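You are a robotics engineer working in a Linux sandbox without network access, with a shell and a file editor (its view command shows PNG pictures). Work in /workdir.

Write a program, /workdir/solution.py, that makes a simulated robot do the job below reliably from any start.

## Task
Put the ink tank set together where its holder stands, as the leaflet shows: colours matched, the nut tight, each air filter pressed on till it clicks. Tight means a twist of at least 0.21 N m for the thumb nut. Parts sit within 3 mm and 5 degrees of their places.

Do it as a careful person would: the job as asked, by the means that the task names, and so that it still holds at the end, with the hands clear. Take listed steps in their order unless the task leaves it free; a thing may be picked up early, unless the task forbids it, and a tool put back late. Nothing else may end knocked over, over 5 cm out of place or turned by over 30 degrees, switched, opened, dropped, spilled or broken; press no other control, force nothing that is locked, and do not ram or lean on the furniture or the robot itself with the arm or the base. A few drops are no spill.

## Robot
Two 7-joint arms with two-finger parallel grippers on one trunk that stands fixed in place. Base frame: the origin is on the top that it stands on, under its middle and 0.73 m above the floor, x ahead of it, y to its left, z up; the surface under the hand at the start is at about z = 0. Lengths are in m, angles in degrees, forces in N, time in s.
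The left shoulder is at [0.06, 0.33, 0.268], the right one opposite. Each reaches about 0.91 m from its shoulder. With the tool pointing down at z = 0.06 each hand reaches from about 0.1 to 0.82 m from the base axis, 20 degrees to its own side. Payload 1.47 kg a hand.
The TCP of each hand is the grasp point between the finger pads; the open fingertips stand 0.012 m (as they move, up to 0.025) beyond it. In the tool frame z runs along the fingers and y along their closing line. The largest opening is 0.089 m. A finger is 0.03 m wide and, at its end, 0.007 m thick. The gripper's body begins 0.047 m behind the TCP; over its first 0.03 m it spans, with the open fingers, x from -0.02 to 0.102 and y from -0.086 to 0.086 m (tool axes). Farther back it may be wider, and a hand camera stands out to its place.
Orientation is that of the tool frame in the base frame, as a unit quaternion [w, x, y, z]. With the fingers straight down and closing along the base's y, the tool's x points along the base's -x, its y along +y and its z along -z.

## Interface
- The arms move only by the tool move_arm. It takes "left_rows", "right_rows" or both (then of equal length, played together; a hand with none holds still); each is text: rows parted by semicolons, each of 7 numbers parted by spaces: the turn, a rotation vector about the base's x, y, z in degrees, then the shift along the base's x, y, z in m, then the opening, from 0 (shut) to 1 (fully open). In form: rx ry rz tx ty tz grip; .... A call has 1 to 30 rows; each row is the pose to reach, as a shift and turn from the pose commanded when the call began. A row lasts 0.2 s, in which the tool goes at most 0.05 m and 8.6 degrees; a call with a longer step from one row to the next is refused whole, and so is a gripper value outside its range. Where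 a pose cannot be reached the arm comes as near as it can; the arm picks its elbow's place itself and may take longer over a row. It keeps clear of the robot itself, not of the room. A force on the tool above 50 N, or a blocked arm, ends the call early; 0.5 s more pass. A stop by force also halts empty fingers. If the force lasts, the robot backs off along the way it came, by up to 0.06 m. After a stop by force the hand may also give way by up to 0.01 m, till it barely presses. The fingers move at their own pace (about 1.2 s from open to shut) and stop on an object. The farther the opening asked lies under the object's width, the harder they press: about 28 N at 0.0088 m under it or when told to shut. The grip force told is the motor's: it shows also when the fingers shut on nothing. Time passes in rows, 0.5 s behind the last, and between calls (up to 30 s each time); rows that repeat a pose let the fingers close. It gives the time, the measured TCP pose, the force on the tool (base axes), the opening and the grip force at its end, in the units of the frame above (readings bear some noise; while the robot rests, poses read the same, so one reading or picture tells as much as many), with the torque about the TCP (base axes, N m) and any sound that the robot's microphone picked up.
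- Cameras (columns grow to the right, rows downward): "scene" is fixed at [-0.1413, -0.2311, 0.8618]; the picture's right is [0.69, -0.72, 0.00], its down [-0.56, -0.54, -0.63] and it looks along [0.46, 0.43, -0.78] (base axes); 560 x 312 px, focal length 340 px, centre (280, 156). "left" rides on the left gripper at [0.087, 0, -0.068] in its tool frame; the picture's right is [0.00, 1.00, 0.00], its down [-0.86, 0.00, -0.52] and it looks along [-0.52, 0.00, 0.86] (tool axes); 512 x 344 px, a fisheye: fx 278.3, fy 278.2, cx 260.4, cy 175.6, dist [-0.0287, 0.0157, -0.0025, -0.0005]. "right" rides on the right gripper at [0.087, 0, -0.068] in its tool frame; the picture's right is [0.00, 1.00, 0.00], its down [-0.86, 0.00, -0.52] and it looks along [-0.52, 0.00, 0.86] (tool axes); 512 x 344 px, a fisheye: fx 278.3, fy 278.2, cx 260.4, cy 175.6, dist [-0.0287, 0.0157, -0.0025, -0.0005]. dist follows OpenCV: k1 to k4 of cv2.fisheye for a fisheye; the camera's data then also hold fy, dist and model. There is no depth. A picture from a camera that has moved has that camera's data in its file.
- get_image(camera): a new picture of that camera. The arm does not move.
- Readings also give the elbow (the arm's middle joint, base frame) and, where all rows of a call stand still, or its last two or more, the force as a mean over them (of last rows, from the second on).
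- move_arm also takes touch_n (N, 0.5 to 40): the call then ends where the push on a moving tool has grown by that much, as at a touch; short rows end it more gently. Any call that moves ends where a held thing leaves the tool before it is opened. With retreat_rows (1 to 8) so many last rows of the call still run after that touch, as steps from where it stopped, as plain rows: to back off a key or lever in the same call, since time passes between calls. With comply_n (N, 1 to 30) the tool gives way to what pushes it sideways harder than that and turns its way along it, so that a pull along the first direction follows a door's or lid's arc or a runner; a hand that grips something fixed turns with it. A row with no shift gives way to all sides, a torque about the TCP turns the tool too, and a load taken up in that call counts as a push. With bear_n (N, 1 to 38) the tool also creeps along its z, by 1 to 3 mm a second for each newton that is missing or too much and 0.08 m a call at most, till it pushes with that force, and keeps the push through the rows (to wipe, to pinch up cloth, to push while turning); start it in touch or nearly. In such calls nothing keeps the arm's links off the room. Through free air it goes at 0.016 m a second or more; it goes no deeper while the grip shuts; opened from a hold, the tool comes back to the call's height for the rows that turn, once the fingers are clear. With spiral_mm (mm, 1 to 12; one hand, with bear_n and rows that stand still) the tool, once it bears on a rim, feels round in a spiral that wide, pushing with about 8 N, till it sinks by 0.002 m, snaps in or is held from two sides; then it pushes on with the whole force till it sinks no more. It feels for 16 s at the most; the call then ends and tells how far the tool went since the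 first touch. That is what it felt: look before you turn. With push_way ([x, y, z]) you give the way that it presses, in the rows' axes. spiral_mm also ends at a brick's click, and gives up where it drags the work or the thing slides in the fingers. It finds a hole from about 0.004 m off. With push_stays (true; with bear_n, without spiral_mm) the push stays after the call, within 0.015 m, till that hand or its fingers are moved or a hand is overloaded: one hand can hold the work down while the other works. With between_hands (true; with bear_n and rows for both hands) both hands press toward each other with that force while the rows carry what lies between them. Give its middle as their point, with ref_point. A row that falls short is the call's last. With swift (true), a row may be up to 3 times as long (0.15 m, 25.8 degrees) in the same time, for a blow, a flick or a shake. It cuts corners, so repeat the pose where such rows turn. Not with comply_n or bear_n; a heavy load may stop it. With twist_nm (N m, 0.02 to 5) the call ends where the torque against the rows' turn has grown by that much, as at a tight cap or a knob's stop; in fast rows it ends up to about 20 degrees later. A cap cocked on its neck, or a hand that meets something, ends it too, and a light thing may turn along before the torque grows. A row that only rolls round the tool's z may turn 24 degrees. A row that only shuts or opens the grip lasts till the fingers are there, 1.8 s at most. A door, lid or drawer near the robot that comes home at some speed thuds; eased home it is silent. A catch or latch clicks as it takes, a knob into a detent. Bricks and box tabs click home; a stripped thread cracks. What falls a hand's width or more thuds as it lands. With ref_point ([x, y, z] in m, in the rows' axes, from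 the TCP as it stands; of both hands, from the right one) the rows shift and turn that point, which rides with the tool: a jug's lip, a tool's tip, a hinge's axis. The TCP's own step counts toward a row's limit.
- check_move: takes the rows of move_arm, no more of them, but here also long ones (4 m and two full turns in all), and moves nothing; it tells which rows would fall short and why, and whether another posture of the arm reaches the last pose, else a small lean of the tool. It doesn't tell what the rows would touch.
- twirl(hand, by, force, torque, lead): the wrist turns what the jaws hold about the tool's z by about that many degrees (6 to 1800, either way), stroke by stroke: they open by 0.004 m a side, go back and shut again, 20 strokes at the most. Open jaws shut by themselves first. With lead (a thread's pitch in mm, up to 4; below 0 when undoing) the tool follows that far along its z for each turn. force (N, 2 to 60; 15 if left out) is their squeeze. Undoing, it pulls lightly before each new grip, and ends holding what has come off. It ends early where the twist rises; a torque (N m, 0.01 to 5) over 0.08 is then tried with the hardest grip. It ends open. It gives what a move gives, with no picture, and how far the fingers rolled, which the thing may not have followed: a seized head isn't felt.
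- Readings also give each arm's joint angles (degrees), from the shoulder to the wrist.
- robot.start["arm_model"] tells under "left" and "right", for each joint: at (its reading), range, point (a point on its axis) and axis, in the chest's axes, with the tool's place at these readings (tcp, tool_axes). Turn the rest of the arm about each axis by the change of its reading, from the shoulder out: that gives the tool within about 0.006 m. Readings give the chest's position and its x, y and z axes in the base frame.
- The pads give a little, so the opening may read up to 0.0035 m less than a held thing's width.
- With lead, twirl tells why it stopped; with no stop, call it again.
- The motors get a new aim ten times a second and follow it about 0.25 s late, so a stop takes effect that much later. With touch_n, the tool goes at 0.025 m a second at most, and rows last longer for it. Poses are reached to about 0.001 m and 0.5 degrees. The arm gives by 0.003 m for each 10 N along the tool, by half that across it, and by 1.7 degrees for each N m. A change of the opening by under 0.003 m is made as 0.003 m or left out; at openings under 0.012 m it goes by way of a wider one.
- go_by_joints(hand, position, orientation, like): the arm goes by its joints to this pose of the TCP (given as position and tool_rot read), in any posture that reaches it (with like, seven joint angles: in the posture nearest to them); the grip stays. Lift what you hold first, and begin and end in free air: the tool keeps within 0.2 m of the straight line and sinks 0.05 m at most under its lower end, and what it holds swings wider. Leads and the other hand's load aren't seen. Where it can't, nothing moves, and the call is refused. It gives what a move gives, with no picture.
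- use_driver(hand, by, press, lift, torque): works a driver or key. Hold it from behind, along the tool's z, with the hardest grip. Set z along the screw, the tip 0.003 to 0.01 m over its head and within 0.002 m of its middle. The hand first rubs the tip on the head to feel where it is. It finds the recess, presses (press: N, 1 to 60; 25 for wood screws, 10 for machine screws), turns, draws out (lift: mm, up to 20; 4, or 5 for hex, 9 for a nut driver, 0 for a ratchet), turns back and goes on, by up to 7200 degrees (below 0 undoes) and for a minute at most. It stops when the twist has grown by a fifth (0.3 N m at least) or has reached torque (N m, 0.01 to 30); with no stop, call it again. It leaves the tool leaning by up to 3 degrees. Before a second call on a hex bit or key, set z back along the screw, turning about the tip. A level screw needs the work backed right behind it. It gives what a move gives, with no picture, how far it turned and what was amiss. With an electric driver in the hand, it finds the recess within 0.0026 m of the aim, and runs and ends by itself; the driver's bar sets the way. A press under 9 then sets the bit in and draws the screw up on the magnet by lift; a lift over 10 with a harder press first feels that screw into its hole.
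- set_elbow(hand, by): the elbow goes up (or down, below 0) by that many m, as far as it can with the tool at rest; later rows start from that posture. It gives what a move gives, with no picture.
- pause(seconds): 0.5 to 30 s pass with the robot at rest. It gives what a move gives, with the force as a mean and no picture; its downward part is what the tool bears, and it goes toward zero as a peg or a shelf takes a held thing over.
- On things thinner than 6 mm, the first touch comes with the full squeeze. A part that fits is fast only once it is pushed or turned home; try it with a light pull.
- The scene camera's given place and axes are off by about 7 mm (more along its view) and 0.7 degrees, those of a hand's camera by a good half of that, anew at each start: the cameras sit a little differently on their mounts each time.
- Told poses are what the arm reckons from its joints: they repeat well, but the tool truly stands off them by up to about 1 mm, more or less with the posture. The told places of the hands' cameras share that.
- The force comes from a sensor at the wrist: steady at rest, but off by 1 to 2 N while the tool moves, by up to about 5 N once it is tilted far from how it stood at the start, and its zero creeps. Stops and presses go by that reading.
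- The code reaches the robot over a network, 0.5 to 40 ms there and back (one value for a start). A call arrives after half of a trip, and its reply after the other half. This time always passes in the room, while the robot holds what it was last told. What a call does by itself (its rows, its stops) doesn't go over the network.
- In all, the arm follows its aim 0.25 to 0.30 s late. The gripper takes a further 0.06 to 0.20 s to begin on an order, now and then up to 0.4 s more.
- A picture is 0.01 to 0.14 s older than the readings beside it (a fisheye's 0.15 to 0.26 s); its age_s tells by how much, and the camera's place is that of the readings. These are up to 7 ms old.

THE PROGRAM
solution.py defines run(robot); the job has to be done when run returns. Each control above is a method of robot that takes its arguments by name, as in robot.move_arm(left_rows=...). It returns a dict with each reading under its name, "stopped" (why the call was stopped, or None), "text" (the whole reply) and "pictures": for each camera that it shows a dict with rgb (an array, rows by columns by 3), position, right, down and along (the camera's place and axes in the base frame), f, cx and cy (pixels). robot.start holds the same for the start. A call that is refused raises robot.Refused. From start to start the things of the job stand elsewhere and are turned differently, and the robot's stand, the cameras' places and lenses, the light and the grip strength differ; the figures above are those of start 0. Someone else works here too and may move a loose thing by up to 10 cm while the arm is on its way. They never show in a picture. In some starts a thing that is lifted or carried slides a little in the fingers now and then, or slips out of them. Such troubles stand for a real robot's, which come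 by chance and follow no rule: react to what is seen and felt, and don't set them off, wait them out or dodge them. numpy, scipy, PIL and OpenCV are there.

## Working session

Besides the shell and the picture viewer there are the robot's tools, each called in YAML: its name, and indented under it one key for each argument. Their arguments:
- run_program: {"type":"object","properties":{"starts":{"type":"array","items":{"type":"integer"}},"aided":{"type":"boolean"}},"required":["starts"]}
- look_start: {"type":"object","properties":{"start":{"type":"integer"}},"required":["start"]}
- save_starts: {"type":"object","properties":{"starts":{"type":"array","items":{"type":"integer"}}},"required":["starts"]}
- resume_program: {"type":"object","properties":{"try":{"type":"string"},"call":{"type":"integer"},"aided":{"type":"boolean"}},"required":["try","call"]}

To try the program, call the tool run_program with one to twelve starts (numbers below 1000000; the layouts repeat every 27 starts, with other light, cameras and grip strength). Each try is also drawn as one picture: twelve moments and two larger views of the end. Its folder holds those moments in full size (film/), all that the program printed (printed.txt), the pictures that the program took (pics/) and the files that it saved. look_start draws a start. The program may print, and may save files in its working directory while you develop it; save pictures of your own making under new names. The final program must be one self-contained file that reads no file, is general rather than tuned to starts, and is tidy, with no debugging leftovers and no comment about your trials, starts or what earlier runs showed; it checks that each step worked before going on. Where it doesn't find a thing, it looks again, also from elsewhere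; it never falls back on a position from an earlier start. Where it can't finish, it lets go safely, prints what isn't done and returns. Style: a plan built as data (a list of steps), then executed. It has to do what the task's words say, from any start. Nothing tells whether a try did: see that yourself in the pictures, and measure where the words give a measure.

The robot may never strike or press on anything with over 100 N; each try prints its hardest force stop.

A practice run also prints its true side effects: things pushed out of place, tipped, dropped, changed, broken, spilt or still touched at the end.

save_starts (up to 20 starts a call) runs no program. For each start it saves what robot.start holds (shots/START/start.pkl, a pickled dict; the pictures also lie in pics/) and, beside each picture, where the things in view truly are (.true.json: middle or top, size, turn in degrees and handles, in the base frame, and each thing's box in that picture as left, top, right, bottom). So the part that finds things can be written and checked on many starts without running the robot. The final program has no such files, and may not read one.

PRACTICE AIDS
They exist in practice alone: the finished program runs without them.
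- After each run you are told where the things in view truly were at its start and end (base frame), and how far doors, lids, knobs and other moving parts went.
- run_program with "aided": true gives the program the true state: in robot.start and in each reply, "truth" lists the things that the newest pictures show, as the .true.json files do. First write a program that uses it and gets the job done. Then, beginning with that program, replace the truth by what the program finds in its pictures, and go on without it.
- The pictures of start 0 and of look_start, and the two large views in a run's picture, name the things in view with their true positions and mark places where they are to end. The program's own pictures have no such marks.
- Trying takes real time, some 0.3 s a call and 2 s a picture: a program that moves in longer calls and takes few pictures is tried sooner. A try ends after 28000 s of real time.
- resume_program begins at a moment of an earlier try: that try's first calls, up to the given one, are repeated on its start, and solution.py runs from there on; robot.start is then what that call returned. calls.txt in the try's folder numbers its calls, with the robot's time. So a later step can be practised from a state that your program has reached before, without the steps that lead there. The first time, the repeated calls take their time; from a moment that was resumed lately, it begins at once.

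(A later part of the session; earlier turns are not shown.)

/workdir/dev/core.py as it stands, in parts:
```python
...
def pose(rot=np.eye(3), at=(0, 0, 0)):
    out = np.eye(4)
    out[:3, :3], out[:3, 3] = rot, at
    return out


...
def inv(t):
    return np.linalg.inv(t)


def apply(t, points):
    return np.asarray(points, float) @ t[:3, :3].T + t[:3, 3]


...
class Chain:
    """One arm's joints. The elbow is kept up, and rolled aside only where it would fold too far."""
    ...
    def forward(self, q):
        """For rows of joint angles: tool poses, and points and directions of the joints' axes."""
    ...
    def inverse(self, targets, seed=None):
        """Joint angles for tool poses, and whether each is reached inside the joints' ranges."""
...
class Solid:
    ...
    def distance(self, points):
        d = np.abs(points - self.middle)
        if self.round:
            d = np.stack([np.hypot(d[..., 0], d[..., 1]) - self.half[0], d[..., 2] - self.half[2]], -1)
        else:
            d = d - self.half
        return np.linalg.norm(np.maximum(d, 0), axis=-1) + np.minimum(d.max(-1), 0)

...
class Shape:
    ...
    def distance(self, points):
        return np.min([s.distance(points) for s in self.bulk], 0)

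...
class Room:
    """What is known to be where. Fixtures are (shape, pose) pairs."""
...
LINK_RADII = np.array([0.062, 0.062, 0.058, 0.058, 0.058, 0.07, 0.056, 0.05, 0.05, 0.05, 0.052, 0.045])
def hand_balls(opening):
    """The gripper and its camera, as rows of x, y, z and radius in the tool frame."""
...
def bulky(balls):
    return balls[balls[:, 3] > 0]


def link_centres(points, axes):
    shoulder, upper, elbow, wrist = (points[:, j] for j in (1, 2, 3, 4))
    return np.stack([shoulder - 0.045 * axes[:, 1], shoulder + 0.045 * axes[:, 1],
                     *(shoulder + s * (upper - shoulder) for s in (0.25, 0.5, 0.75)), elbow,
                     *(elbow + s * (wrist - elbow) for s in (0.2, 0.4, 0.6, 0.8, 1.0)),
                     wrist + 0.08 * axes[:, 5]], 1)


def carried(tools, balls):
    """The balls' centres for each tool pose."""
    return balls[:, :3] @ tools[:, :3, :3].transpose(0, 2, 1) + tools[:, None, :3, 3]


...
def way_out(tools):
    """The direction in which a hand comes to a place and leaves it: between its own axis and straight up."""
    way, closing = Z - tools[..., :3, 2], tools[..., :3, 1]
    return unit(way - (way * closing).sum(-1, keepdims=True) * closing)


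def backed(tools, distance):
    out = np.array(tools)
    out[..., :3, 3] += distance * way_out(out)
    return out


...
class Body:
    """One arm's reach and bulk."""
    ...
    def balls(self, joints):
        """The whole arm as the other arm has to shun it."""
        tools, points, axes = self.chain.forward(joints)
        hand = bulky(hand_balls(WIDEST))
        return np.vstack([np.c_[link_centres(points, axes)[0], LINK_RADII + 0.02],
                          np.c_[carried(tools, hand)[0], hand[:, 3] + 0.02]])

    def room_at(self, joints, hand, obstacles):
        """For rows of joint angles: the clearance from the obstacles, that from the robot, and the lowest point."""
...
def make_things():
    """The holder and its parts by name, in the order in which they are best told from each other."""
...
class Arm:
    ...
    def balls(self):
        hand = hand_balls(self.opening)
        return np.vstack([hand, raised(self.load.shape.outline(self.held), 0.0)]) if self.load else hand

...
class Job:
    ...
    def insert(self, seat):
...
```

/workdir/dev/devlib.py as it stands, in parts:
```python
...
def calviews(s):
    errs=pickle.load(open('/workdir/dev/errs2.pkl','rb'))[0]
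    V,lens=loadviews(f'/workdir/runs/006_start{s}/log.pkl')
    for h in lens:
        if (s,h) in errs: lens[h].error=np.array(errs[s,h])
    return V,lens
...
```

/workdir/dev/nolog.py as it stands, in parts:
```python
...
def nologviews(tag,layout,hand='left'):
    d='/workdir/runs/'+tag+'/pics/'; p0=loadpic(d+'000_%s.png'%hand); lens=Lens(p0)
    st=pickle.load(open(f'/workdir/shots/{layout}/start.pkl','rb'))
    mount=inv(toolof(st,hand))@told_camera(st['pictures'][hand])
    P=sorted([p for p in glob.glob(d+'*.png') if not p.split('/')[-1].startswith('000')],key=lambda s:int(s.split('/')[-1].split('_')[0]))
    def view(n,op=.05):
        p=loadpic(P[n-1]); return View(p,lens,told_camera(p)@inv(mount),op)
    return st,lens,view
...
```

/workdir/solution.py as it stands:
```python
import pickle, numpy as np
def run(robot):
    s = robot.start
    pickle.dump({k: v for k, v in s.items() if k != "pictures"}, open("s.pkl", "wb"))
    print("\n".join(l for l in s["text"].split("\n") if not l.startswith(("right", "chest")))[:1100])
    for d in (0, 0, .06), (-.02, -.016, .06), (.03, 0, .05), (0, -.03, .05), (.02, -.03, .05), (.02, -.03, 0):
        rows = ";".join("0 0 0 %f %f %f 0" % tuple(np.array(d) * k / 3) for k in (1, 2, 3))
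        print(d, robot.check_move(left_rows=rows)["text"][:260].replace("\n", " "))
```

```bash
cd /workdir; cp dev/final_031.py solution.py; cat dev/p9_job.py
```

```text
# ---------------------------------------------------------------- the job

SWEEP = [((0.16, 0.55), 0), ((0.40, 0.50), 0), ((0.27, 0.56), -90), ((0.28, 0.30), -90), ((0.15, 0.15), 0),
         ((0.40, 0.17), 0), ((0.28, 0.05), 90), ((0.28, -0.18), 90), ((0.39, -0.12), 0), ((0.15, -0.12), 0)]
RESTING = (0.01, 0.01, STILL, STILL, STILL, 0.2)  # slack of a pose that can only have been pushed along
STANDING = (0.002, 0.002, 0.0003, 0.001, 0.001, 0.003)  # and of the holder's from one view to the next
SEATED = (0.0005, 0.0005, 0.0005, 0.003, 0.003, 0.003)  # and of a part in its seat
ROUNDS = ((1.0, 1.0), (0.85, 1.0), (0.7, 1.0), (0.45, 2.4))  # the strictness and the gain of each new search
TRIES = 10


@dataclass
class Seat:
    """A part's place in the holder's frame, with two heights over it."""
    at: np.ndarray
    rim: float  # where the part first meets what it goes into or onto
    rest: float = 0.0  # where it comes to rest till it is turned or pressed home


def make_seats(inks):
    lid = POCKET_FLOOR + LID_TOP
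    seats = {"clamp bar": Seat(shift(z=lid), STUD_TOP - lid),
             "thumb nut": Seat(shift(z=lid + BAR_THICK), 0.011, 0.0056)}
    for name, ink in INKS.items():
        y = POCKETS[inks.index(ink)]
        seats[f"{name} tank"] = Seat(shift(SPIGOT, y, POCKET_FLOOR), HOLDER_TOP - POCKET_FLOOR)
        seats[f"{name} filter"] = Seat(shift(0, y, POCKET_FLOOR + NIPPLE_TOP - 0.0087), 0.0068, 0.0013)
    return seats


def levelled(at, about=(0, 0, 0)):
    """The same pose without its tilt; the point about stays where it is."""
    rot = turn(Z, heading(at[:3, 0]))
    return pose(rot, apply(at, about) - rot @ about)


class Job:
    """The steps that a plan is made of. Each raises Trouble unless it has seen or felt that it worked."""

    def __init__(self, robot):
        self.things = make_things()
        self.holder = self.things["holder"]
        self.room = Room([Chain(robot.start, hand).shoulder for hand in ("left", "right")], list(self.things.values()))
        self.arms = [Arm(robot, hand, self.room) for hand in ("left", "right")]
        self.bodies = [arm.body for arm in self.arms]
        self.arm = None  # the one at work
        self.inks = self.seats = None
        self.fitted, self.clicked, self.astray = [], [], []
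        self.sweeps = 0
        self.troubled = False

    # ---- looking

    @property
    def clarity(self):
        """How well the holder's borders can show: the bright bar hardly stands out from the lids under it."""
        return 0.8 if any(part.paint == METAL for part in self.fitted) else 1.0

    def employ(self, arm):
        """Put this arm to work, with the other one parked out of its way."""
        if arm is not self.arm:
            idle = self.arms[arm is self.arms[0]]
            idle.body.neighbour = arm.body.balls(arm.joints)
            idle.travel(idle.body.parking)
            for one, other in permutations(self.arms):
                one.body.neighbour = other.body.balls(other.body.chain.inverse(other.body.parking)[0])
            self.arm = arm
        if self.seats and not arm.calibrated:
            views = self.circle(self.holder.middle, 4)
            balance(arm.lens, views)
            self.calibrate(views)

    def sweep(self):
        """Views of the whole area, from other sides each time."""
        self.sweeps += 1
        turned, slant = (0, 150, -70)[self.sweeps % 3 - 1], 20 if self.sweeps < 4 else 35
        return sum((self.arm.look_at(np.r_[xy, 0.02], side + turned, slant, 0.36) for xy, side in SWEEP), [])

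    def circle(self, target, count, distance=0.25):
        """Close views of a place from all round."""
        outward = heading(target - self.arm.body.chain.shoulder)
        sides = outward + (np.arange(count) - (count - 1) / 2) * 360 / count
        if self.arm.joints[6] > 0:
            sides = sides[::-1]
        views = sum((self.arm.look_at(target, side, 32, distance) for side in sides), [])
        if not views:
            raise Trouble("there is no way to get a close look")
        return views

    def calibrate(self, views):
        """Find how the hand's camera truly sits, and with it where and which way round the holder stands."""
        lens, holder, fits = self.arm.lens, self.holder, []
        for offset in product((0, -0.008, 0.008), repeat=2):
            lens.error = error = np.r_[offset, np.zeros(4)]
            for sighting, flip in product(Search(self.room, holder, views).run(holder.middle, 0.15)[:1], (0, 180)):
                start = levelled(sighting.at) @ shift(SPIGOT) @ pose(turn(Z, flip)) @ shift(-SPIGOT)
                start[2, 3], lens.error = BOARD_TOP, error
                fits.append((*calibrate(lens, holder.shape, start, views, self.room.others(holder)), lens.error))
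            if any(share > 0.72 * self.clarity for _, share, _ in fits):
                break
        if not any(share > 0.52 * self.clarity for _, share, _ in fits):
            lens.error = np.zeros(6)
            raise Trouble("the holder doesn't look as it should")
        at, _, lens.error = max(fits, key=lambda fit: fit[1])
        holder.at, self.arm.calibrated = levelled(at), True

    def read_patches(self, views):
        """The inks that the holder's patches ask for, pocket by pocket."""
        votes = np.zeros((len(POCKETS), BLACK + 1))
        for view, (k, y) in product(views, enumerate(POCKETS)):
            points = apply(self.holder.at, [(x, y + d, z) for x, z in ((-0.033, POCKET_FLOOR), (-0.023, 0.022))
                                            for d in (-0.007, 0, 0.007)])
            uv = view.project(points)
            shown = view.lens.shows(uv) & (view.cast(unit(points - view.camera[:3, 3]), self.room.others())[0] == PATCH)
            votes[k] += [sample(like, uv) @ shown for like in view.like[:BLACK + 1]]
        inks = max(permutations(INKS.values()), key=lambda order: votes[range(len(order)), order].sum())
        if (votes.argmax(1) == inks).sum() < 3:
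            raise Trouble("the holder's patches can't be read")
        return inks

    def assembly(self, *but):
        """The holder's shape with the parts that are in it."""
        parts = [solid.shifted(self.seats[part.name].at[:3, 3])
                 for part in self.fitted if part not in but for solid in part.shape.solids]
        return Shape(holder_shape(self.inks).solids + parts, 0.005)

    def confirm(self, thing, guess, strictness=1.0, gain=1.0):
        """Look for a thing closely round where it is guessed to be."""
        least = strictness * thing.plain
        for _ in range(2):
            middle = apply(guess, thing.shape.middle)
            views = self.circle(middle, 3, 0.23 + 0.6 * thing.shape.radius)
            search = Search(self.room, thing, [view.develop(gain) for view in views])
            sightings = search.run(middle, 0.16)[:1]
            if not any(sighting.rank > least for sighting in sightings):
                sightings.append(search.fit(guess, LEANING))
            best = max(sightings, key=lambda sighting: sighting.rank)
            if np.linalg.norm(apply(best.at, thing.shape.middle) - middle) < 0.04:
                if best.rank > least:
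                    self.room.place(thing, best.at)
                return best.rank > least
            guess = best.at
        return False

    def locate(self, thing, rounds):
        """Make sure where a thing is: first where it was, then wherever new sweeps suggest."""
        if thing.at is not None and self.confirm(thing, thing.at):
            return True
        for strictness, gain in ROUNDS[:rounds]:
            sightings = Search(self.room, thing, [view.develop(gain) for view in self.sweep()]).run()
            if any(self.confirm(thing, sighting.at, strictness, gain) for sighting in sightings[:3]):
                return True
        if thing is not self.holder:
            thing.at = None
        return False

    def watch(self, view, near, *but):
        """Make sure that the loose things round a place still are where they were."""
        moved = []
        for thing in self.room.things:
            if thing not in but and thing.at is not None and np.linalg.norm(thing.middle[:2] - near[:2]) < 0.22:
                match = view.match(thing.shape, thing.at, 3, self.room.others(thing))
                if match.expected > 20 and match.weight.sum() < 0.25 * match.expected and thing.doubts < 2:
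                    thing.doubts += 1
                    moved.append(thing)
        if moved:
            raise Trouble(f"the {moved[0].name} is no longer where it was", *moved)

    def follow_holder(self, seat):
        """Look at the holder from where the hand is, which also shows how a part sits in the fingers."""
        holder, view = self.holder, self.arm.look()
        at, share = refine(holder.shape, holder.at, [view], STANDING, self.room.others(holder), reaches=(5, 3, 2, 2))
        if share < 0.4 * self.clarity:
            raise Trouble("the holder is no longer where it was", holder)
        holder.at = levelled(at, seat.at[:3, 3])
        return view

    def seat_of(self, part):
        return self.holder.at @ self.seats[part.name].at

    def sits(self, thing):
        """Whether a part has been found at its seat."""
        seat = self.seats[thing.name]
        off = inv(self.seat_of(thing)) @ thing.at
        turned = 0 if thing.is_round else min(gap(off, pose(turn(Z, spin)))[1] for spin in thing.spins)
        return (math.hypot(*apply(off, thing.shape.middle)[:2] - thing.shape.middle[:2]) < 0.003
                and -0.004 < off[2, 3] < seat.rest + 0.004 and max(turned, tilt_of(off) / (1 + thing.is_round)) < 5)

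    def seen_height(self, part, views, *heights):
        """At which of these heights over its seat the views show a part, or None."""
        others = [(self.assembly(part), self.holder.at), *self.room.others(self.holder, part)]
        at = self.seat_of(part)
        share, height = max((refine(part.shape, shift(z=height) @ at, views, SEATED, others, reaches=(3, 2))[1], height)
                            for height in set(heights))
        return height if share > (0.12 if part.paint == METAL else 0.3) else None

    # ---- handling

    def take(self, thing, move):
        arm = self.arm
        arm.travel(move.take)
        arm.set_grip(move.width + 2 * GAP)
        view, take = arm.look(), move.take
        self.watch(view, thing.middle, thing)
        for closer in True, False:
            at, share = refine(thing.shape, thing.at, [view], RESTING, self.room.others(thing))
            if share < 0.35 - 0.12 * thing.doubts or math.dist(apply(at, thing.shape.middle), thing.middle) > 0.006:
                thing.doubts += 1
                raise Trouble(f"the {thing.name} is no longer where it was", thing)
            take, thing.at = at @ inv(thing.at) @ take, at
            if not closer or gap(arm.tool, take)[0] < 0.11:
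                break
            arm.go(backed(take, 0.07))
            view = arm.look()
        arm.go(backed(take, gap(arm.tool, take)[0] - 0.005))
        if arm.creep(take) > 0.003:
            raise arm.give_up(f"the hand met something on its way to the {thing.name}", thing)
        if arm.stopped:
            arm.step(0.001 * Z)
        short = apply(inv(arm.tool), take[:3, 3]) * (1, 0, 1)
        arm.take_up(thing, shift(*short) @ move.held, move.width)
        arm.rise()

    def put_down(self, *ups):
        """Put the part in the hand down on a free spot, with the first of these axes up that can be."""
        arm, thing = self.arm, self.arm.load
        arm.look()
        place = choose_place(self.bodies, arm.body, thing, arm.held, arm.width, ups, self.seat_of(thing))
        if place is None:
            raise Trouble(f"there is no place for the {thing.name}")
        arm.travel(place @ inv(arm.held))
        self.watch(arm.look(), place[:3, 3])
        tool = place @ inv(arm.held)
        if arm.creep(backed(tool, 0.012)) > 0.003 or arm.creep(shift(z=0.008) @ tool) > 0.003:
            raise arm.give_up(f"something is in the way of the {thing.name}")
        arm.creep(shift(z=-DROP - 0.002) @ tool, 4.0)
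        arm.release()
        arm.rise()

    def drag(self, thing):
        """Draw a part that no hand can grip a little way into the open."""
        choice = choose_drag(self.bodies, thing)
        if choice is None:
            raise Trouble(f"no hand gets at the {thing.name}")
        k, tool, way = choice
        self.employ(self.arms[k])
        arm = self.arm
        arm.travel(tool)
        arm.set_grip(0.0)
        arm.go(backed(tool, 0.03))
        if arm.creep(shift(z=-0.003) @ tool, 4.0) > 0.013:
            raise arm.give_up(f"the hand met something on its way to the {thing.name}", thing)
        arm.rows(np.outer(np.arange(1, 31) / 30, [0, 0, 0, *way]), bear_n=5)
        arm.rise()

    def free(self, thing):
        """Make room for a grip on a cornered part: put a neighbour aside, or else draw the part into the open."""
        points = thing.shape.outline(thing.at)
        nearness = {other: overlap(points, other.shape, other.at) for other in self.room.things[1:]
                    if other is not thing and other.at is not None}
        for other in sorted(nearness, key=nearness.get, reverse=True):
            choice = nearness[other] > -0.03 and self.locate(other, 1) and choose_move(self.bodies, other, None)
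            if choice:
                k, move = choice
                self.employ(self.arms[k])
                self.take(other, move)
                self.put_down(move.up, *other.ups)
                return
        self.drag(thing)

    def lower(self, seat, twin):
        """Let the part in the hand down onto its seat; tell whether it got there."""
        arm = self.arm

        def over(height):
            return shift(z=height) @ self.holder.at @ twin @ inv(arm.held)

        def spare():
            return arm.tool[2, 3] - over(seat.rest)[2, 3]

        if arm.creep(over(seat.rim + 0.012)) > 0.003:
            return False
        self.follow_holder(seat)
        arm.go(over(seat.rim + 0.005))
        arm.step(np.zeros(3))
        tare, slack = arm.force, min(0.006, (seat.rim - seat.rest) / 2)
        for reach_mm in 2, 4, None:
            arm.creep(shift(z=-spare() - 0.004) @ arm.tool)
            if abs(spare()) > slack:
                arm.look()  # it may only have slid in the fingers
            if abs(spare()) < slack:
                return True
            if reach_mm and spare() > 0:
                arm.feel_for_hole(reach_mm, tare)
        return False

    def insert(self, seat):
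        arm, thing = self.arm, self.arm.load
        twins = thing.twins(seat.at)

        def merits():
            return arm.body.appraise(self.holder.at @ twins @ inv(arm.held), arm.width, self.room.obstacles())

        best = merits().argmax()
        arm.travel(self.holder.at @ twins[best] @ inv(arm.held))
        arm.heard = ""
        for _ in range(2):
            self.follow_holder(seat)
            if not np.isfinite(merits()[best]):
                raise Trouble(f"the {thing.name} can't be fitted as it is held")
            if self.lower(seat, twins[best]) or "snap" in arm.heard:
                break
            arm.rise()
        else:
            raise Trouble(f"the {thing.name} doesn't go on", self.holder)
        arm.release()
        thing.at = shift(z=seat.rest) @ self.seat_of(thing)
        if "snap" in arm.heard:
            self.clicked.append(thing)
        arm.go(shift(z=0.05) @ arm.tool)
        if self.seen_height(thing, [self.follow_holder(seat)], seat.rest, 0.0) is None:
            raise Trouble(f"the {thing.name} doesn't look seated")

    def come_over(self, thing, width, tips):
        """Bring the fingers, that far open, over a fitted round part; tell the pose with their tips at that height."""
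        seat = self.seats[thing.name]
        held = shift(z=finger_reach(width) + tips) @ pose(turn(X, 180))
        twins = thing.twins(seat.at)
        others = [(self.assembly(thing), self.holder.at), *self.room.obstacles(self.holder)]
        for arm in sorted(self.arms, key=lambda a: a is not self.arm):
            merit = arm.body.appraise(self.holder.at @ twins @ inv(held), width, others)
            if np.isfinite(merit).any():
                break
        else:
            raise Trouble(f"no hand gets at the {thing.name}")
        self.employ(arm)
        place = twins[merit.argmax()] @ inv(held)
        tool = self.holder.at @ place
        if gap(arm.tool, tool)[1] < 20 and math.dist(arm.tool[:2, 3], tool[:2, 3]) < 0.015:
            arm.go(shift(z=0.04) @ tool)
        else:
            arm.travel(tool)
        self.follow_holder(seat)
        return self.holder.at @ place

    def recover(self):
        """Get the hand free and up, find what is astray, and put down what the hand still holds."""
        arm = self.arm
        if arm:
            if not arm.load and arm.grip == 0:
                arm.release()
            arm.rise()
        while self.astray:
            thing = self.astray.pop()
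            if thing in self.room.things:
                self.locate(thing, 3 if thing is self.holder else 1)
        if arm and arm.load:
            self.put_down(*arm.load.ups)
        self.troubled = False

    # ---- the steps

    def survey(self):
        """Find the board, the holder, the inks that it asks for and the loose parts."""
        self.seats, self.holder.shape = None, holder_shape()
        self.employ(self.arms[0])
        views = self.sweep()
        balance(self.arm.lens, views)
        sightings = self.room.find_board(views) and Search(self.room, self.holder, views).run(least=0.0)
        if not sightings:
            raise Trouble("the holder isn't found")
        self.holder.at = sightings[0].at
        close = self.circle(self.holder.middle, 4)
        self.calibrate(close)
        self.inks = self.read_patches(close)
        self.holder.shape = self.assembly()
        self.room.find_board(views + close)
        for thing in list(self.things.values())[1:]:
            thing.at, sightings = None, Search(self.room, thing, views + close).run()
            if sightings and sightings[0].rank > thing.plain:
                thing.at = sightings[0].at
            elif not any(self.confirm(thing, sighting.at) for sighting in sightings[:3]):
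                self.locate(thing, 1)
            if len(thing.props) > 1 and thing.at is not None and thing.at[2, 3] > BOARD_TOP + BLOCK_HEIGHT / 2:
                self.room.fixtures["blocks"] = blocks_shape(), thing.at
        self.seats = make_seats(self.inks)

    def fit(self, name):
        """Bring a part to its seat, by way of a free spot where it can't be taken as it has to go in."""
        thing, seat = self.things[name], self.seats[name]
        for detours in range(5):
            if not self.locate(thing, 4 if thing.paint == BLACK else 3):  # black hardly shows in deep shade
                raise Hopeless(f"the {name} isn't found")
            if self.sits(thing):
                break
            choice = choose_move(self.bodies, thing, self.seat_of(thing), detours)
            if choice is None:
                self.free(thing)
                continue
            k, move = choice
            self.employ(self.arms[k])
            self.take(thing, move)
            if move.up is None:
                self.insert(seat)
                break
            self.put_down(move.up, *thing.ups)
        else:
            raise Trouble(f"the {name} can't be taken as it has to go in")
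        self.room.things.remove(thing)
        self.fitted.append(thing)
        self.holder.shape = self.assembly()
        for other in self.room.things:
            other.doubts = 0

    def tighten(self, name):
        """Run the nut down till it takes the torque, and try that it holds; where it binds on the way, back it off."""
        nut, seat = self.things[name], self.seats[name]
        width = nut.holds[0].width
        height = np.clip(nut.at[2, 3] - self.seat_of(nut)[2, 3], 0, seat.rest)
        for backing in (), (-1,), (-2,):
            home, arm = self.come_over(nut, width, 0.014)[:3, 3], self.arm
            arm.set_grip(width + 2 * GAP)
            for turns in *backing, *[2] * 6:
                if arm.creep(tool_down(home + height * Z, heading(arm.tool[:3, 0]))) > 0.003:
                    raise Trouble("the hand met something on its way to the nut", self.holder)
                height = max(0.0, height - PITCH * arm.twirl(turns))
                nut.at = shift(z=height) @ self.seat_of(nut)
                if turns > 0 and arm.stopped and arm.resists_twist(NUT_TEST):
                    break
            else:
                raise Trouble("the nut doesn't get tight")
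            arm.go(shift(z=0.05) @ arm.tool)
            if height < 0.001 or self.seen_height(nut, [self.follow_holder(seat)], 0.0, 0.004) == 0:
                return
        raise Trouble("the nut binds before it is down")

    def click(self, name):
        """Press a filter home with the shut fingertips."""
        thing = self.things[name]
        if thing in self.clicked:
            return
        top = self.come_over(thing, 0.0, FILTER_HEIGHT)
        arm = self.arm
        arm.set_grip(0.0)
        arm.go(shift(z=0.01) @ top)
        arm.heard = ""
        if not 0.001 < arm.creep(shift(z=-0.004) @ top, 3.0) < 0.011:
            raise Trouble(f"the {name} isn't felt where it should be", self.holder)
        if "snap" not in arm.heard and not arm.press_till_click():
            raise Trouble(f"the {name} doesn't click")
        self.clicked.append(thing)

    def review(self):
        """Look at the finished set from all round."""
        holder = self.holder
        views = self.circle(holder.middle, 3, 0.27)
        holder.at = levelled(refine(holder.shape, holder.at, views, STANDING, self.room.others(holder))[0])
        for part in self.fitted:
            if self.seen_height(part, views, 0.0) is None:
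                raise Trouble(f"the {part.name} doesn't look seated")

    def withdraw(self):
        if self.arm:
            self.arm.travel(self.arm.body.parking)


# ---------------------------------------------------------------- the plan

@dataclass(eq=False)
class Step:
    title: str
    action: callable
    arguments: tuple = ()
    needs: tuple = ()  # the steps that have to have worked before it
    tries: int = TRIES


def make_plan(job):
    survey = Step("find the holder and the parts", job.survey, tries=3)
    tanks = [Step(f"put the {ink} tank into its pocket", job.fit, (f"{ink} tank",), (survey,)) for ink in INKS]
    bar = Step("lay the clamp bar over the tanks", job.fit, ("clamp bar",), tuple(tanks))
    nut = Step("put the thumb nut on the stud", job.fit, ("thumb nut",), (bar,))
    tight = Step("tighten the thumb nut", job.tighten, ("thumb nut",), (nut,), 3)
    plan = [survey, *tanks, bar, nut, tight]
    for ink in INKS:
        on = Step(f"put the {ink} filter on its tank", job.fit, (f"{ink} filter",), (nut,))
        plan += [on, Step(f"press the {ink} filter till it clicks", job.click, (f"{ink} filter",), (on,), 4)]
    return plan + [Step("check the finished set", job.review, (), tuple(plan), 2),
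                   Step("take the hands clear", job.withdraw, tries=4)]


def attempt(robot, job, step):
    """Try a step till it has worked; tell whether it has."""
    for _ in range(step.tries):
        try:
            if job.troubled:
                job.recover()
            step.action(*step.arguments)
            return True
        except (Trouble, robot.Refused) as trouble:
            print(f"{step.title}: {trouble}")
            job.troubled = True
            job.astray += [thing for thing in getattr(trouble, "astray", ()) if thing not in job.astray]
            if isinstance(trouble, Hopeless):
                break
    return False


def run(robot):
    job = Job(robot)
    undone = []
    for step in make_plan(job):
        if any(need in undone for need in step.needs) or not attempt(robot, job, step):
            undone.append(step)
    print("Not done: " + "; ".join(step.title for step in undone) if undone else "The set is put together.")
```

```bash
cd /workdir; cat dev/tail.py dev/tail_resume2.py dev/ed.py; ls runs | tail -30; ls runs/031_start203 | head; head -c 2500 runs/031_start203/printed.txt
```

```text
# ================= development only
import pickle, time, functools, traceback, os
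np.set_printoptions(precision=4, suppress=True, linewidth=220)
class Dev:
    out=None; clock=0; n=0; npic=0; truth=None; depth=0
def say(*a):
    if Dev.out is None: Dev.out=open(os.environ.get('DEVLOG','log.txt'),'w')
    print('%4d %5.0f'%(Dev.n,Dev.clock),*a,file=Dev.out,flush=True)
def mm(v): return '['+' '.join('%.1f'%(1000*x) for x in v)+']'
def sp(at): return 'None' if at is None else mm(at[:3,3])+' tilt %.1f yaw %.1f'%(tilt_of(at),heading(at[:3,0]))
class Proxy:
    def __init__(s,robot):
        s.r,s.start,s.Refused=robot,robot.start,robot.Refused; s.f=open('calls.pkl','wb'); s.dump('start',{},robot.start)
    def dump(s,name,kw,o):
        if isinstance(o,dict):
            o=dict(o); o['pictures']={c:dict(p,rgb=cv2.imencode('.png',p['rgb'])[1]) for c,p in (o.get('pictures') or {}).items()}
        pickle.dump((name,kw,o),s.f); s.f.flush()
    def __getattr__(s,name):
        def f(**kw):
            Dev.n+=1
            try: o=getattr(s.r,name)(**kw)
            except s.Refused as e: s.dump(name,kw,str(e)); say('REFUSED',name,str(e)[:200]); raise
            s.dump(name,kw,o); note(name,kw,o); return o
        return f
def note(name,kw,o):
    Dev.clock=o.get('clock',Dev.clock)
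    if name=='get_image': Dev.npic+=1; return
    h=kw.get('hand') or ('right' if 'right_rows' in kw else 'left')
    odd=o.get('stopped') or o.get('heard') or 'out of reach' in o['text']
    if odd or name=='twirl' or any(k in kw for k in('touch_n','bear_n','twist_nm')) or (name=='move_arm' and kw[h+'_rows'].count(';')in(0,2)):
        opts={k:v for k,v in kw.items() if 'rows' not in k and k not in('position','orientation','like','hand')}
        say('    .',name,opts or '',mm(o[h+'_position']),'F',o[h+'_ft_force'],'op',o[h+'_opening'],'HEARD '+str(o['heard']) if o.get('heard') else '',(o.get('stopped') or '').split('): ')[-1][:70],[l[:150] for l in o['text'].split('\n') if 'out of reach' in l or 'since the first' in l or 'rolled' in l] or '')
def hook(owner,name,after=None,before=None):
    g=globals(); f=g[name] if owner is None else getattr(owner,name)
    @functools.wraps(f)
    def w(*a,**k):
        if before: before(*a,**k)
        r=f(*a,**k)
        if after: after(r,*a,**k)
        return r
    if owner is None: g[name]=w
    else: setattr(owner,name,w)
def quiet(owner,name):
    f=globals()[name] if owner is None else getattr(owner,name)
    def w(*a,**k):
        Dev.depth+=1
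        try: return f(*a,**k)
        finally: Dev.depth-=1
    if owner is None: globals()[name]=w
    else: setattr(owner,name,w)
quiet(Search,'run'); quiet(None,'find_load')
Dev.best=[]
def _ref(r,shape,at,views,*a,**k):
    Dev.best.append(r[1])
    if not Dev.depth: say('  refine pic',Dev.npic,'r %.3f'%shape.radius,'d',mm(apply(r[0],shape.middle)-apply(at,shape.middle)),'rot',Rotation.from_matrix(r[0][:3,:3]@at[:3,:3].T).as_rotvec(degrees=True).round(1),'share %.2f'%r[1])
hook(None,'refine',_ref)
hook(None,'calibrate',lambda r,lens,*a:say('  calibrate',sp(r[0]),'share %.2f'%r[1],mm(lens.error)))
hook(Search,'run',lambda r,s,*a,**k:say('  search',s.thing.name,'pic',Dev.npic,len(s.views),'views:',' | '.join('%s q %.2f sh %.2f'%(sp(x.at),x.quality,x.share) for x in r[:3])))
hook(None,'find_load',lambda r,v,sh,at:say('  in hand pic',Dev.npic,'d',mm((apply(r,sh.middle)-apply(at,sh.middle))@v.tool[:3,:3]),'rot %.1f'%gap(r,at)[1],'shares %.2f %.2f'%(Dev.best[0],max(Dev.best))),lambda *a:Dev.best.clear())
hook(Job,'seen_height',lambda r,s,p,*a:say('  seated',p.name,r,np.round(Dev.best,2)),lambda *a:Dev.best.clear())
quiet(Job,'seen_height')
hook(None,'choose_move',lambda r,b,t,s,*a:say('  move',None if r is None else '%s merit %.1f w %.3f up %s tool %s held %s'%('LR'[r[0]],r[1].merit,r[1].width,r[1].up,sp(r[1].take),mm(r[1].held[:3,3]))))
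def _watch(s,view,near,*but):
    o=[]
    for t in s.room.things:
        if t not in but and t.at is not None and np.linalg.norm(t.middle[:2]-near[:2])<0.22:
            m=view.match(t.shape,t.at,3,s.room.others(t))
            if m.expected>20: o.append('%s %.2f/%d'%(t.name,m.weight.sum()/m.expected,m.expected))
    say('  watch pic',Dev.npic,o)
hook(Job,'watch',None,_watch)
hook(Job,'lower',lambda r,s,seat,twin:say('  lowered',r,'off',mm((s.arm.tool@s.arm.held)[:3,3]-(s.holder.at@seat.at)[:3,3]),'rest %.1f'%(seat.rest*1000)))
hook(Job,'read_patches',lambda r,*a:say('  inks',r))
hook(Room,'find_board',lambda r,s,v:say('  board',r and (sp(s.board[1]),mm(s.board[0].high))))
hook(Job,'put_down',lambda r,s,*a:say('  put down',sp(s.room.things[-1].at)))
hook(Body,'route',lambda r,*a:(r is None or len(r)>1) and say('  route',r and len(r)))
hook(Body,'vantage',lambda r,s,t,*a:r is None and say('  no vantage',t))
hook(None,'attempt',None,lambda r,j,s:say('STEP',s.title))
hook(Trouble,'__init__',lambda r,s,*a:say('TROUBLE',a[0]))
def _end(r,robot,job,step):
    if not r: say('FAILED',step.title)
hook(None,'attempt',_end)
_run=run
def run(robot):
    _run(Proxy(robot)); say('END pics',Dev.npic,'cpu %.0f'%time.process_time(),'MB',__import__('resource').getrusage(0).ru_maxrss//1024)

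# ---- dev: go on from a moment of an earlier try of layout LAYOUT, with everything before FIRST fitted; stop after LAST
def run(robot):
    base=pickle.load(open(f'/workdir/shots/{LAYOUT}/start.pkl','rb'))
    o=robot.pause(seconds=.5); pics={h:robot.get_image(camera=h)['pictures'][h] for h in ('left','right')}
    class R: pass
    r=R(); r.Refused=robot.Refused; r.start=dict(o,arm_model=base['arm_model'],pictures=pics)
    for n in 'move_arm','pause','get_image','go_by_joints','twirl': setattr(r,n,getattr(robot,n))
    r=Proxy(r); job=Job(r); plan=make_plan(job); names=[s.arguments for s in plan]; k=names.index((FIRST,))
    S=make_seats((1,2,3,4)); allthings=dict(job.things)
    hs=holder_shape
    def full(inks,*but): return Shape(hs(inks).solids+[x.shifted(S[p.name].at[:3,3]) for p in job.fitted if p not in but for x in p.shape.solids],0.005)
    Job.assembly=lambda s,*but: full(s.inks,*but); globals()['holder_shape']=lambda: full((PATCH,)*4)
    for s in plan[1:k]:
        t=allthings[s.arguments[0]]
        if t in job.room.things: job.room.things.remove(t); job.fitted.append(t); del job.things[t.name]
    if not attempt(r,job,plan[0]): return
    for t in job.fitted: t.at=job.seat_of(t); job.things[t.name]=t
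    for s in plan[k:names.index((LAST,))+1]: attempt(r,job,s)
    say('END')
def sub(f,*pairs):
    s=open(f).read()
    for a,b in zip(pairs[::2],pairs[1::2]):
        assert s.count(a)==1,(f,a,s.count(a))
        s=s.replace(a,b)
    open(f,'w').write(s)
027_start164
027_start167
027_start168
027_start169
027_start176
027_start178
027_start181
027_start184
028_start165
028_start171
028_start172
028_start174
028_start182
028_start183
028_start187
028_start188
029_start174
029_start187
030_start187
031_start190
031_start194
031_start197
031_start201
031_start202
031_start203
031_start206
031_start207
031_start212
031_start214
032_start203
calls.txt
film
film.png
pics
printed.txt
solution.py
put the yellow filter on its tank: the left arm fell short
put the yellow filter on its tank: the left arm fell short
put the yellow filter on its tank: the left arm fell short
put the yellow filter on its tank: the left arm fell short
put the yellow filter on its tank: the left arm fell short
put the yellow filter on its tank: the left arm fell short
put the yellow filter on its tank: the left arm fell short
put the yellow filter on its tank: the left arm fell short
put the yellow filter on its tank: the left arm fell short
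put the yellow filter on its tank: the left arm fell short
put the black filter on its tank: the left arm fell short
put the black filter on its tank: the left arm fell short
put the black filter on its tank: the left arm fell short
put the black filter on its tank: the left arm fell short
put the black filter on its tank: the left arm fell short
put the black filter on its tank: the left arm fell short
put the black filter on its tank: the left arm fell short
put the black filter on its tank: the left arm fell short
put the black filter on its tank: the left arm fell short
put the black filter on its tank: the left arm fell short
take the hands clear: the left arm fell short
take the hands clear: the left arm fell short
take the hands clear: the left arm fell short
take the hands clear: the left arm fell short
Not done: put the yellow filter on its tank; press the yellow filter till it clicks; put the black filter on its tank; press the black filter till it clicks; check the finished set; take the hands clear
```

```bash
cd /workdir; sed -n 455,480p runs/031_start203/calls.txt | cut -c1-260; cat runs/032_start203/printed.txt | cut -c1-400 | head -40; cat dev/p1_kin.py | sed -n 1,140p
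```

```text
455 864.7 s pause
456 864.7 s get_image
457 868.0 s go_by_joints
458 869.0 s pause
459 869.1 s get_image
460 882.2 s go_by_joints
461 888.0 s go_by_joints
462 889.1 s go_by_joints
463 890.4 s move_arm
464 891.5 s pause
465 891.5 s get_image
466 893.1 s move_arm
467 894.1 s pause
468 894.2 s get_image
469 895.4 s move_arm
470 899.4 s move_arm
471 900.7 s move_arm
472 902.3 s move_arm
473 903.0 s move_arm
474 903.8 s move_arm
475 904.5 s move_arm
476 905.3 s move_arm
477 906.0 s move_arm
478 906.8 s move_arm
479 907.5 s move_arm
480 908.3 s move_arm
clock: 892.5
left_position: [0.1516, 0.1563, 0.1255]
left_tool_rot: [-0.144, 0.854, 0.303, 0.398]
left_ft_force: [-0.2, 0.3, -0.3]
left_wrist_torque: [0.02, -0.03, 0.01]
left_opening: 0.0209
left_grip_force: 27.7
left_joint angles: [107.6, -14.5, -8.4, 157.4, -32.2, 81.4, 157.5]
left_elbow: [0.074, 0.3501, 0.5649]
left hand out of reach, approached as far as the arm can: row 5 (row 5: the arm would meet the robot's body; short by 0.004 m and 0.0 degrees)
left joints allow a turn about the tool's z of: [340.0, -20.0]
(0, 0, 0.06) every row is in reach
(-0.02, -0.016, 0.06) left hand would fall short: row 1, 2, 3 (row 1: the arm would meet the robot's body; short by 0.022 m and 0.0 degrees; no clear posture reaches the last pose from here; it does with the tool turned by [7.0, 6.0, 11.0] degrees about the base axes)
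(0.03, 0, 0.05) every row is in reach
(0, -0.03, 0.05) every row is in reach
(0.02, -0.03, 0.05) every row is in reach
(0.02, -0.03, 0) every row is in reach


# ---------------------------------------------------------------- kinematics

class Chain:
    """One arm's joints. The elbow is kept up, and rolled aside only where it would fold too far."""

    FREE = [0, 1, 3, 4, 5, 6]
    MARGINS = np.array([4, 4, 4, 0.3, 4, 4, 4])

    def __init__(self, start, hand):
        model = start["arm_model"][hand]
        chest = pose(np.array(start["chest axes"]).T, start["chest position"])
        self.at = np.array(model["at"])
        self.low, self.high = np.array(model["range"]).T
        self.points = apply(chest, model["point"])
        self.axes = unit(np.array(model["axis"]) @ chest[:3, :3].T)
        rot = Rotation.from_matrix(np.array(model["tool_axes"]).T).as_matrix()
        self.tool = chest @ pose(rot, model["tcp"])
        self.shoulder = self.points[0]
        self.cross = np.array([np.cross(np.eye(3), a) for a in self.axes])

    def forward(self, q):
        """For rows of joint angles: tool poses, and points and directions of the joints' axes."""
        angle = np.radians(np.atleast_2d(q) - self.at)
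        rot = np.tile(np.eye(3), (len(angle), 1, 1))
        off = np.zeros((len(angle), 3))
        points, axes = [], []
        for j, k in enumerate(self.cross):
            point = rot @ self.points[j] + off
            points.append(point)
            axes.append(rot @ self.axes[j])
            a = angle[:, j, None, None]
            rot = rot @ (np.eye(3) + np.sin(a) * k + (1 - np.cos(a)) * (k @ k))
            off = point - rot @ self.points[j]
        tool = np.tile(np.eye(4), (len(angle), 1, 1))
        tool[:, :3, :3] = rot @ self.tool[:3, :3]
        tool[:, :3, 3] = rot @ self.tool[:3, 3] + off
        return tool, np.stack(points, 1), np.stack(axes, 1)

    def guess(self, targets):
        wrist = targets[:, :3, 3] - 0.25 * targets[:, :3, 2] - self.shoulder
        q = np.tile([0.0, -10.0, 0.0, 115.0, 0.0, 75.0, 0.0], (len(targets), 1))
        q[:, 0] = np.degrees(np.arctan2(wrist[:, 1], wrist[:, 0])) * np.sign(self.axes[0, 2])
        tool, _, axes = self.forward(q)
        have, want = tool[:, :3, 1], targets[:, :3, 1]
        q[:, 6] = np.degrees(np.arctan2((np.cross(have, want) * axes[:, 6]).sum(1), (have * want).sum(1)))
        return q

    def converge(self, targets, q):
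        """Move rows of joint angles to tool poses; tell which got there."""
        error = np.zeros(len(q))
        busy = np.arange(len(q))
        for _ in range(40):
            tool, points, axes = self.forward(q[busy])
            spin = Rotation.from_matrix(targets[busy, :3, :3] @ tool[:, :3, :3].transpose(0, 2, 1)).as_rotvec()
            miss = np.hstack([targets[busy, :3, 3] - tool[:, :3, 3], 0.3 * spin])
            error[busy] = np.linalg.norm(miss, axis=1)
            jac = np.concatenate([np.cross(axes, tool[:, None, :3, 3] - points), 0.3 * axes], 2)[:, self.FREE]
            normal = jac @ jac.transpose(0, 2, 1) + (1e-5 + 0.1 * error[busy, None, None] ** 2) * np.eye(6)
            step = np.degrees(np.linalg.solve(normal, jac @ miss[..., None])[..., 0])
            step /= np.maximum(1, np.abs(step).max(1, keepdims=True) / 25)
            q[np.ix_(busy, self.FREE)] += step
            busy = busy[error[busy] > 1e-5]
            if not len(busy):
                break
        return q, error < 2e-4

    def play(self, q):
        """How far the joints are from the ends of their usable ranges."""
        return (np.minimum(q - self.low, self.high - q) - self.MARGINS).min(-1)

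    def inverse(self, targets, seed=None):
        """Joint angles for tool poses, and whether each is reached inside the joints' ranges."""
        targets = np.reshape(targets, (-1, 4, 4))
        q, there = self.converge(targets, self.guess(targets) if seed is None else seed * [1, 1, 0, 1, 1, 1, 1])
        for roll in -20, -35, -50:
            beyond = q[:, 3] - self.high[3] + self.MARGINS[3]
            folded = np.flatnonzero(there & (beyond > 0) & (beyond < 5))
            if len(folded):
                q[folded, 2] = roll
                q[folded], there[folded] = self.converge(targets[folded], q[folded])
        if seed is None:
            q[:, 6] = (q[:, 6] + 180) % 360 - 180
        return q, there & (self.play(q) > 0)
```

```bash
cd /workdir/dev; cat > /tmp/a.py <<'E'
import sys; sys.path.insert(0,'/workdir/dev')
from core import *
import pickle
np.set_printoptions(precision=4,suppress=True,linewidth=200)
st=pickle.load(open('/workdir/shots/14/start.pkl','rb'))
things=make_things()
room=Room([Chain(st,h).shoulder for h in('left','right')],list(things.values()))
b=Body(st,'left',room)
q=np.array([107.6, -14.5, -8.4, 157.4, -32.2, 81.4, 157.5])
def rep(q):
    tools,points,axes=b.chain.forward(q)
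    print('q',q,'tcp',tools[0,:3,3])
    hand=bulky(hand_balls(0.021)); links=link_centres(points,axes); balls=carried(tools,hand)
    print('room',b.room_at(q,hand,[]))
    for nm,c,r in [('link%d'%i,links[0,i],LINK_RADII[i]) for i in range(2,12)]+[('hand%d'%i,balls[0,i],hand[i,3]) for i in range(len(hand))]:
        d=[round(float(sh.distance(apply(inv(at),c[None]))[0]-r),3) for sh,at in room.mast+room.barred[:1]]
        own=min(np.linalg.norm(links[0,:4]-c,axis=1)-LINK_RADII[:4]-r)
        if min(d)<.06: print(nm,c,r,d,round(own,3))
    print('joints pts',points[0,4:],axes[0,4:])
rep(q)
w,*xyz=[-0.144, 0.854, 0.303, 0.398]
tool=pose(Rotation.from_quat([*xyz,w]).as_matrix(),[0.1516, 0.1563, 0.1255])
print(tool, way_out(tool))
for d in (-0.12,-0.03,0,0.06):
    rep(b.chain.inverse(backed(tool,d))[0][0])
E
OMP_NUM_THREADS=1 python3 /tmp/a.py; ls /workdir/shots | tr '\n' ' '
```

```text
q [107.6 -14.5  -8.4 157.4 -32.2  81.4 157.5] tcp [0.1516 0.1564 0.1254]
room (array([0.05]), array([-0.0055]), array([0.1296]))
link10 [0.022  0.0868 0.3378] 0.052 [0.185, 0.047, 0.195] 0.139
hand2 [0.0745 0.0933 0.1513] 0.021 [0.057, 0.087, 0.147] 0.17
hand3 [0.0645 0.085  0.1622] 0.021 [0.057, 0.076, 0.157] 0.174
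hand6 [0.0479 0.071  0.2376] 0.042 [0.094, 0.047, 0.164] 0.149
hand7 [0.0272 0.0539 0.2601] 0.042 [0.112, 0.025, 0.189] 0.169
hand8 [0.0035 0.0344 0.2857] 0.048 [0.13, -0.006, 0.215] 0.189
joints pts [[0.022  0.0868 0.3378]
 [0.022  0.0868 0.3378]
 [0.0628 0.0833 0.2215]] [[ 0.1278  0.5881  0.7986]
 [ 0.7755 -0.5612  0.2891]
 [-0.5922 -0.4879  0.6413]]
[[ 0.4997  0.632   0.5924  0.1516]
 [ 0.4028 -0.775   0.487   0.1563]
 [ 0.7668 -0.0048 -0.6418  0.1255]
 [ 0.      0.      0.      1.    ]] [-0.3252 -0.2708  0.906 ]
q [ 86.6743   5.5458   0.     163.7006 -47.6944  56.8888 169.2743] tcp [0.1906 0.1888 0.0168]
room (array([0.05]), array([0.0241]), array([0.021]))
hand5 [0.1077 0.1206 0.1066] 0.046 [0.053, 0.098, 0.097] 0.158
hand6 [0.087  0.1036 0.1291] 0.042 [0.037, 0.078, 0.114] 0.164
hand7 [0.0662 0.0865 0.1516] 0.042 [0.03, 0.056, 0.132] 0.168
hand8 [0.0425 0.067  0.1772] 0.048 [0.031, 0.024, 0.151] 0.167
joints pts [[0.0728 0.1096 0.2326]
 [0.0728 0.1096 0.2326]
 [0.1019 0.1159 0.1129]] [[-0.0108  0.1863  0.9824]
 [ 0.714  -0.6865  0.138 ]
 [-0.5924 -0.487   0.6418]]
q [ 96.6809 -11.0918   0.     160.3398 -33.4959  74.3964 158.0522] tcp [0.1614 0.1644 0.0983]
room (array([0.05]), array([0.0016]), array([0.1026]))
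link10 [0.0324 0.0946 0.311 ] 0.052 [0.161, 0.056, 0.17] 0.131
hand2 [0.0843 0.1014 0.1243] 0.021 [0.054, 0.095, 0.137] 0.183
hand3 [0.0742 0.0931 0.1352] 0.021 [0.049, 0.084, 0.145] 0.186
hand5 [0.0784 0.0962 0.1882] 0.046 [0.059, 0.073, 0.124] 0.135
hand6 [0.0577 0.0792 0.2106] 0.042 [0.072, 0.055, 0.148] 0.152
hand7 [0.037  0.0622 0.2331] 0.042 [0.087, 0.033, 0.171] 0.169
hand8 [0.0133 0.0427 0.2588] 0.048 [0.103, 0.002, 0.195] 0.183
joints pts [[0.0324 0.0946 0.311 ]
 [0.0324 0.0946 0.311 ]
 [0.0726 0.0915 0.1945]] [[ 0.0596  0.5079  0.8594]
 [ 0.773  -0.5682  0.2822]
 [-0.5924 -0.487   0.6418]]
q [ 99.2658 -14.4724   0.     157.613  -30.8883  80.3312 155.9678] tcp [0.1516 0.1563 0.1255]
room (array([0.05]), array([-0.0054]), array([0.1297]))
link10 [0.0205 0.0881 0.3373] 0.052 [0.185, 0.047, 0.194] 0.145
hand2 [0.0745 0.0933 0.1514] 0.021 [0.057, 0.087, 0.147] 0.176
hand3 [0.0645 0.085  0.1624] 0.021 [0.057, 0.076, 0.157] 0.18
hand6 [0.0479 0.0711 0.2378] 0.042 [0.094, 0.048, 0.164] 0.156
hand7 [0.0272 0.054  0.2603] 0.042 [0.112, 0.025, 0.189] 0.176
hand8 [0.0035 0.0345 0.286 ] 0.048 [0.13, -0.005, 0.215] 0.193
joints pts [[0.0205 0.0881 0.3373]
 [0.0205 0.0881 0.3373]
 [0.0628 0.0834 0.2217]] [[ 0.0968  0.592   0.8001]
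 [ 0.7807 -0.5437  0.3079]
 [-0.5924 -0.487   0.6418]]
q [103.5874 -18.3667   0.     150.4831 -27.4749  91.3749 153.1406] tcp [0.1321 0.1401 0.1799]
room (array([0.05]), array([-0.0178]), array([0.1841]))
link10 [-0.002   0.0738  0.3905] 0.052 [0.234, 0.031, 0.245] 0.18
hand5 [0.0492 0.0719 0.2697] 0.046 [0.121, 0.051, 0.172] 0.145
hand6 [0.0284 0.0548 0.2922] 0.042 [0.144, 0.033, 0.203] 0.172
hand7 [0.0077 0.0378 0.3146] 0.042 [0.165, 0.012, 0.231] 0.197
hand8 [-0.016   0.0183  0.3403] 0.048 [0.184, -0.018, 0.259] 0.222
joints pts [[-0.002   0.0738  0.3905]
 [-0.002   0.0738  0.3905]
 [ 0.0433  0.0671  0.276 ]] [[ 0.1745  0.721   0.6706]
 [ 0.7896 -0.5094  0.3422]
 [-0.5924 -0.487   0.6418]]
0 1 10 11 12 13 14 15 16 17 18 19 2 20 21 22 23 24 25 26 3 4 5 6 7 8 9 
```

```bash
cd /workdir; ls runs/031_start203/film
```

```text
00_0s.png
01_30s.png
02_94s.png
03_128s.png
04_169s.png
05_211s.png
06_265s.png
07_336s.png
08_425s.png
09_556s.png
10_747s.png
11_920s.png
```

```bash
cd /workdir; ls runs/031_start203/pics | tail -8; cat dev/pl.py | head -40; cat dev/nolog.py | head -40
```

```text
503_left.json
503_left.png
506_left.json
506_left.png
513_left.json
513_left.png
516_left.json
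516_left.png
"""pl.py RUN a b : camera places of pictures a..b of a run without logs;  pl.py RUN -s n n n : sheet"""
import sys,glob,json,cv2,numpy as np
d='/workdir/runs/'+sys.argv[1]; P=sorted(glob.glob(d+'/pics/*.png'),key=lambda s:(int(s.split('/')[-1].split('_')[0])))
P=dict(enumerate([p for p in P if not p.split('/')[-1].startswith('000')],1))
C=[l.split() for l in open(d+'/calls.txt') if l[0].isdigit()]; G=[c for c in C if c[3]=='get_image']
if sys.argv[2]=='-s':
    ims=[]
    for n in sys.argv[3:]:
        im=cv2.resize(cv2.imread(P[int(n)]),(384,258)); cv2.putText(im,n,(5,20),0,.7,(0,0,255),2); ims.append(im)
    ims+=[ims[0]*0]*(-len(ims)%4); cv2.imwrite('/tmp/a.png',np.vstack([np.hstack(ims[i:i+4]) for i in range(0,len(ims),4)]))
else:
    for n in range(int(sys.argv[2]),int(sys.argv[3])+1):
        j=json.load(open(P[n][:-3]+'json')); c=G[n-1]; nxt=[x[3][:2] for x in C[int(c[0]):int(G[n][0])-1]]
        print(n,c[0],c[1],np.round(j['position'],3),' '.join(nxt))
"""views of a run without logs"""
import sys,glob,json; sys.path.insert(0,'/workdir/dev')
from devlib import *
def loadpic(p):
    j=json.load(open(p[:-3]+'json')); j['rgb']=cv2.imread(p)[...,::-1].copy(); return j
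def nologviews(tag,layout,hand='left'):
    d='/workdir/runs/'+tag+'/pics/'; p0=loadpic(d+'000_%s.png'%hand); lens=Lens(p0)
    st=pickle.load(open(f'/workdir/shots/{layout}/start.pkl','rb'))
    mount=inv(toolof(st,hand))@told_camera(st['pictures'][hand])
    P=sorted([p for p in glob.glob(d+'*.png') if not p.split('/')[-1].startswith('000')],key=lambda s:int(s.split('/')[-1].split('_')[0]))
    def view(n,op=.05):
        p=loadpic(P[n-1]); return View(p,lens,told_camera(p)@inv(mount),op)
    return st,lens,view
class R:
    class Refused(Exception): pass
def nologsetup(tag,layout):
    st,lens,view=nologviews(tag,layout); r=R(); r.start=st; V=[view(n,.088) for n in range(1,15)]
    job=Job(r); job.arm=job.arms[0]; job.arm.lens=lens
    balance(lens,V[:10]); job.room.find_board(V[:10])
    job.holder.at=Search(job.room,job.holder,V[:10]).run()[0].at
    for v in V[10:]: v.develop()
    job.calibrate(V[10:]); job.inks=job.read_patches(V[10:]); job.holder.shape=job.assembly(); job.room.find_board(V)
    return job,V,view
```

```bash
cd /workdir/dev; cat > /tmp/b.py <<'E'
import sys; sys.path.insert(0,'/workdir/dev')
from nolog import *
np.set_printoptions(precision=4,suppress=True,linewidth=200)
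st,lens,view=nologviews('031_start203',14)
n=len(glob.glob('/workdir/runs/031_start203/pics/*.png'))-3
print(n)
for k in range(n-7,n+1):
    v=view(k); print(k, v.tool[:3,3], 'z',v.tool[:3,2],'x',v.tool[:3,0])
E
OMP_NUM_THREADS=1 python3 /tmp/b.py; N=$(( $(ls ../runs/031_start203/pics/*.png | wc -l) - 3 )); python3 pl.py 031_start203 -s $(seq $((N-7)) $N)
```

```text
103
96 [0.2602 0.2109 0.1541] z [ 0.0004  0.0016 -1.    ] x [0.0069 1.     0.0016]
97 [0.2607 0.2111 0.1876] z [ 0.0053 -0.0065 -1.    ] x [ 0.0157  0.9999 -0.0064]
98 [0.2599 0.2103 0.1936] z [-0.005  -0.0005 -1.    ] x [ 0.0116  0.9999 -0.0006]
99 [0.191  0.1899 0.1764] z [-0.003  -0.0163 -0.9999] x [ 0.3061  0.9518 -0.0164]
100 [0.2207 0.1551 0.1986] z [-0.1286  0.1396 -0.9818] x [ 0.662  -0.725  -0.1898]
101 [0.1881 0.1869 0.1765] z [ 0.014   0.0041 -0.9999] x [-0.9771 -0.2123 -0.0146]
102 [0.1202 0.1661 0.1766] z [ 0.7331  0.2325 -0.6391] x [0.6086 0.1952 0.7691]
103 [0.1545 0.1736 0.1043] z [ 0.7018  0.2993 -0.6465] x [0.5952 0.2524 0.7629]
```

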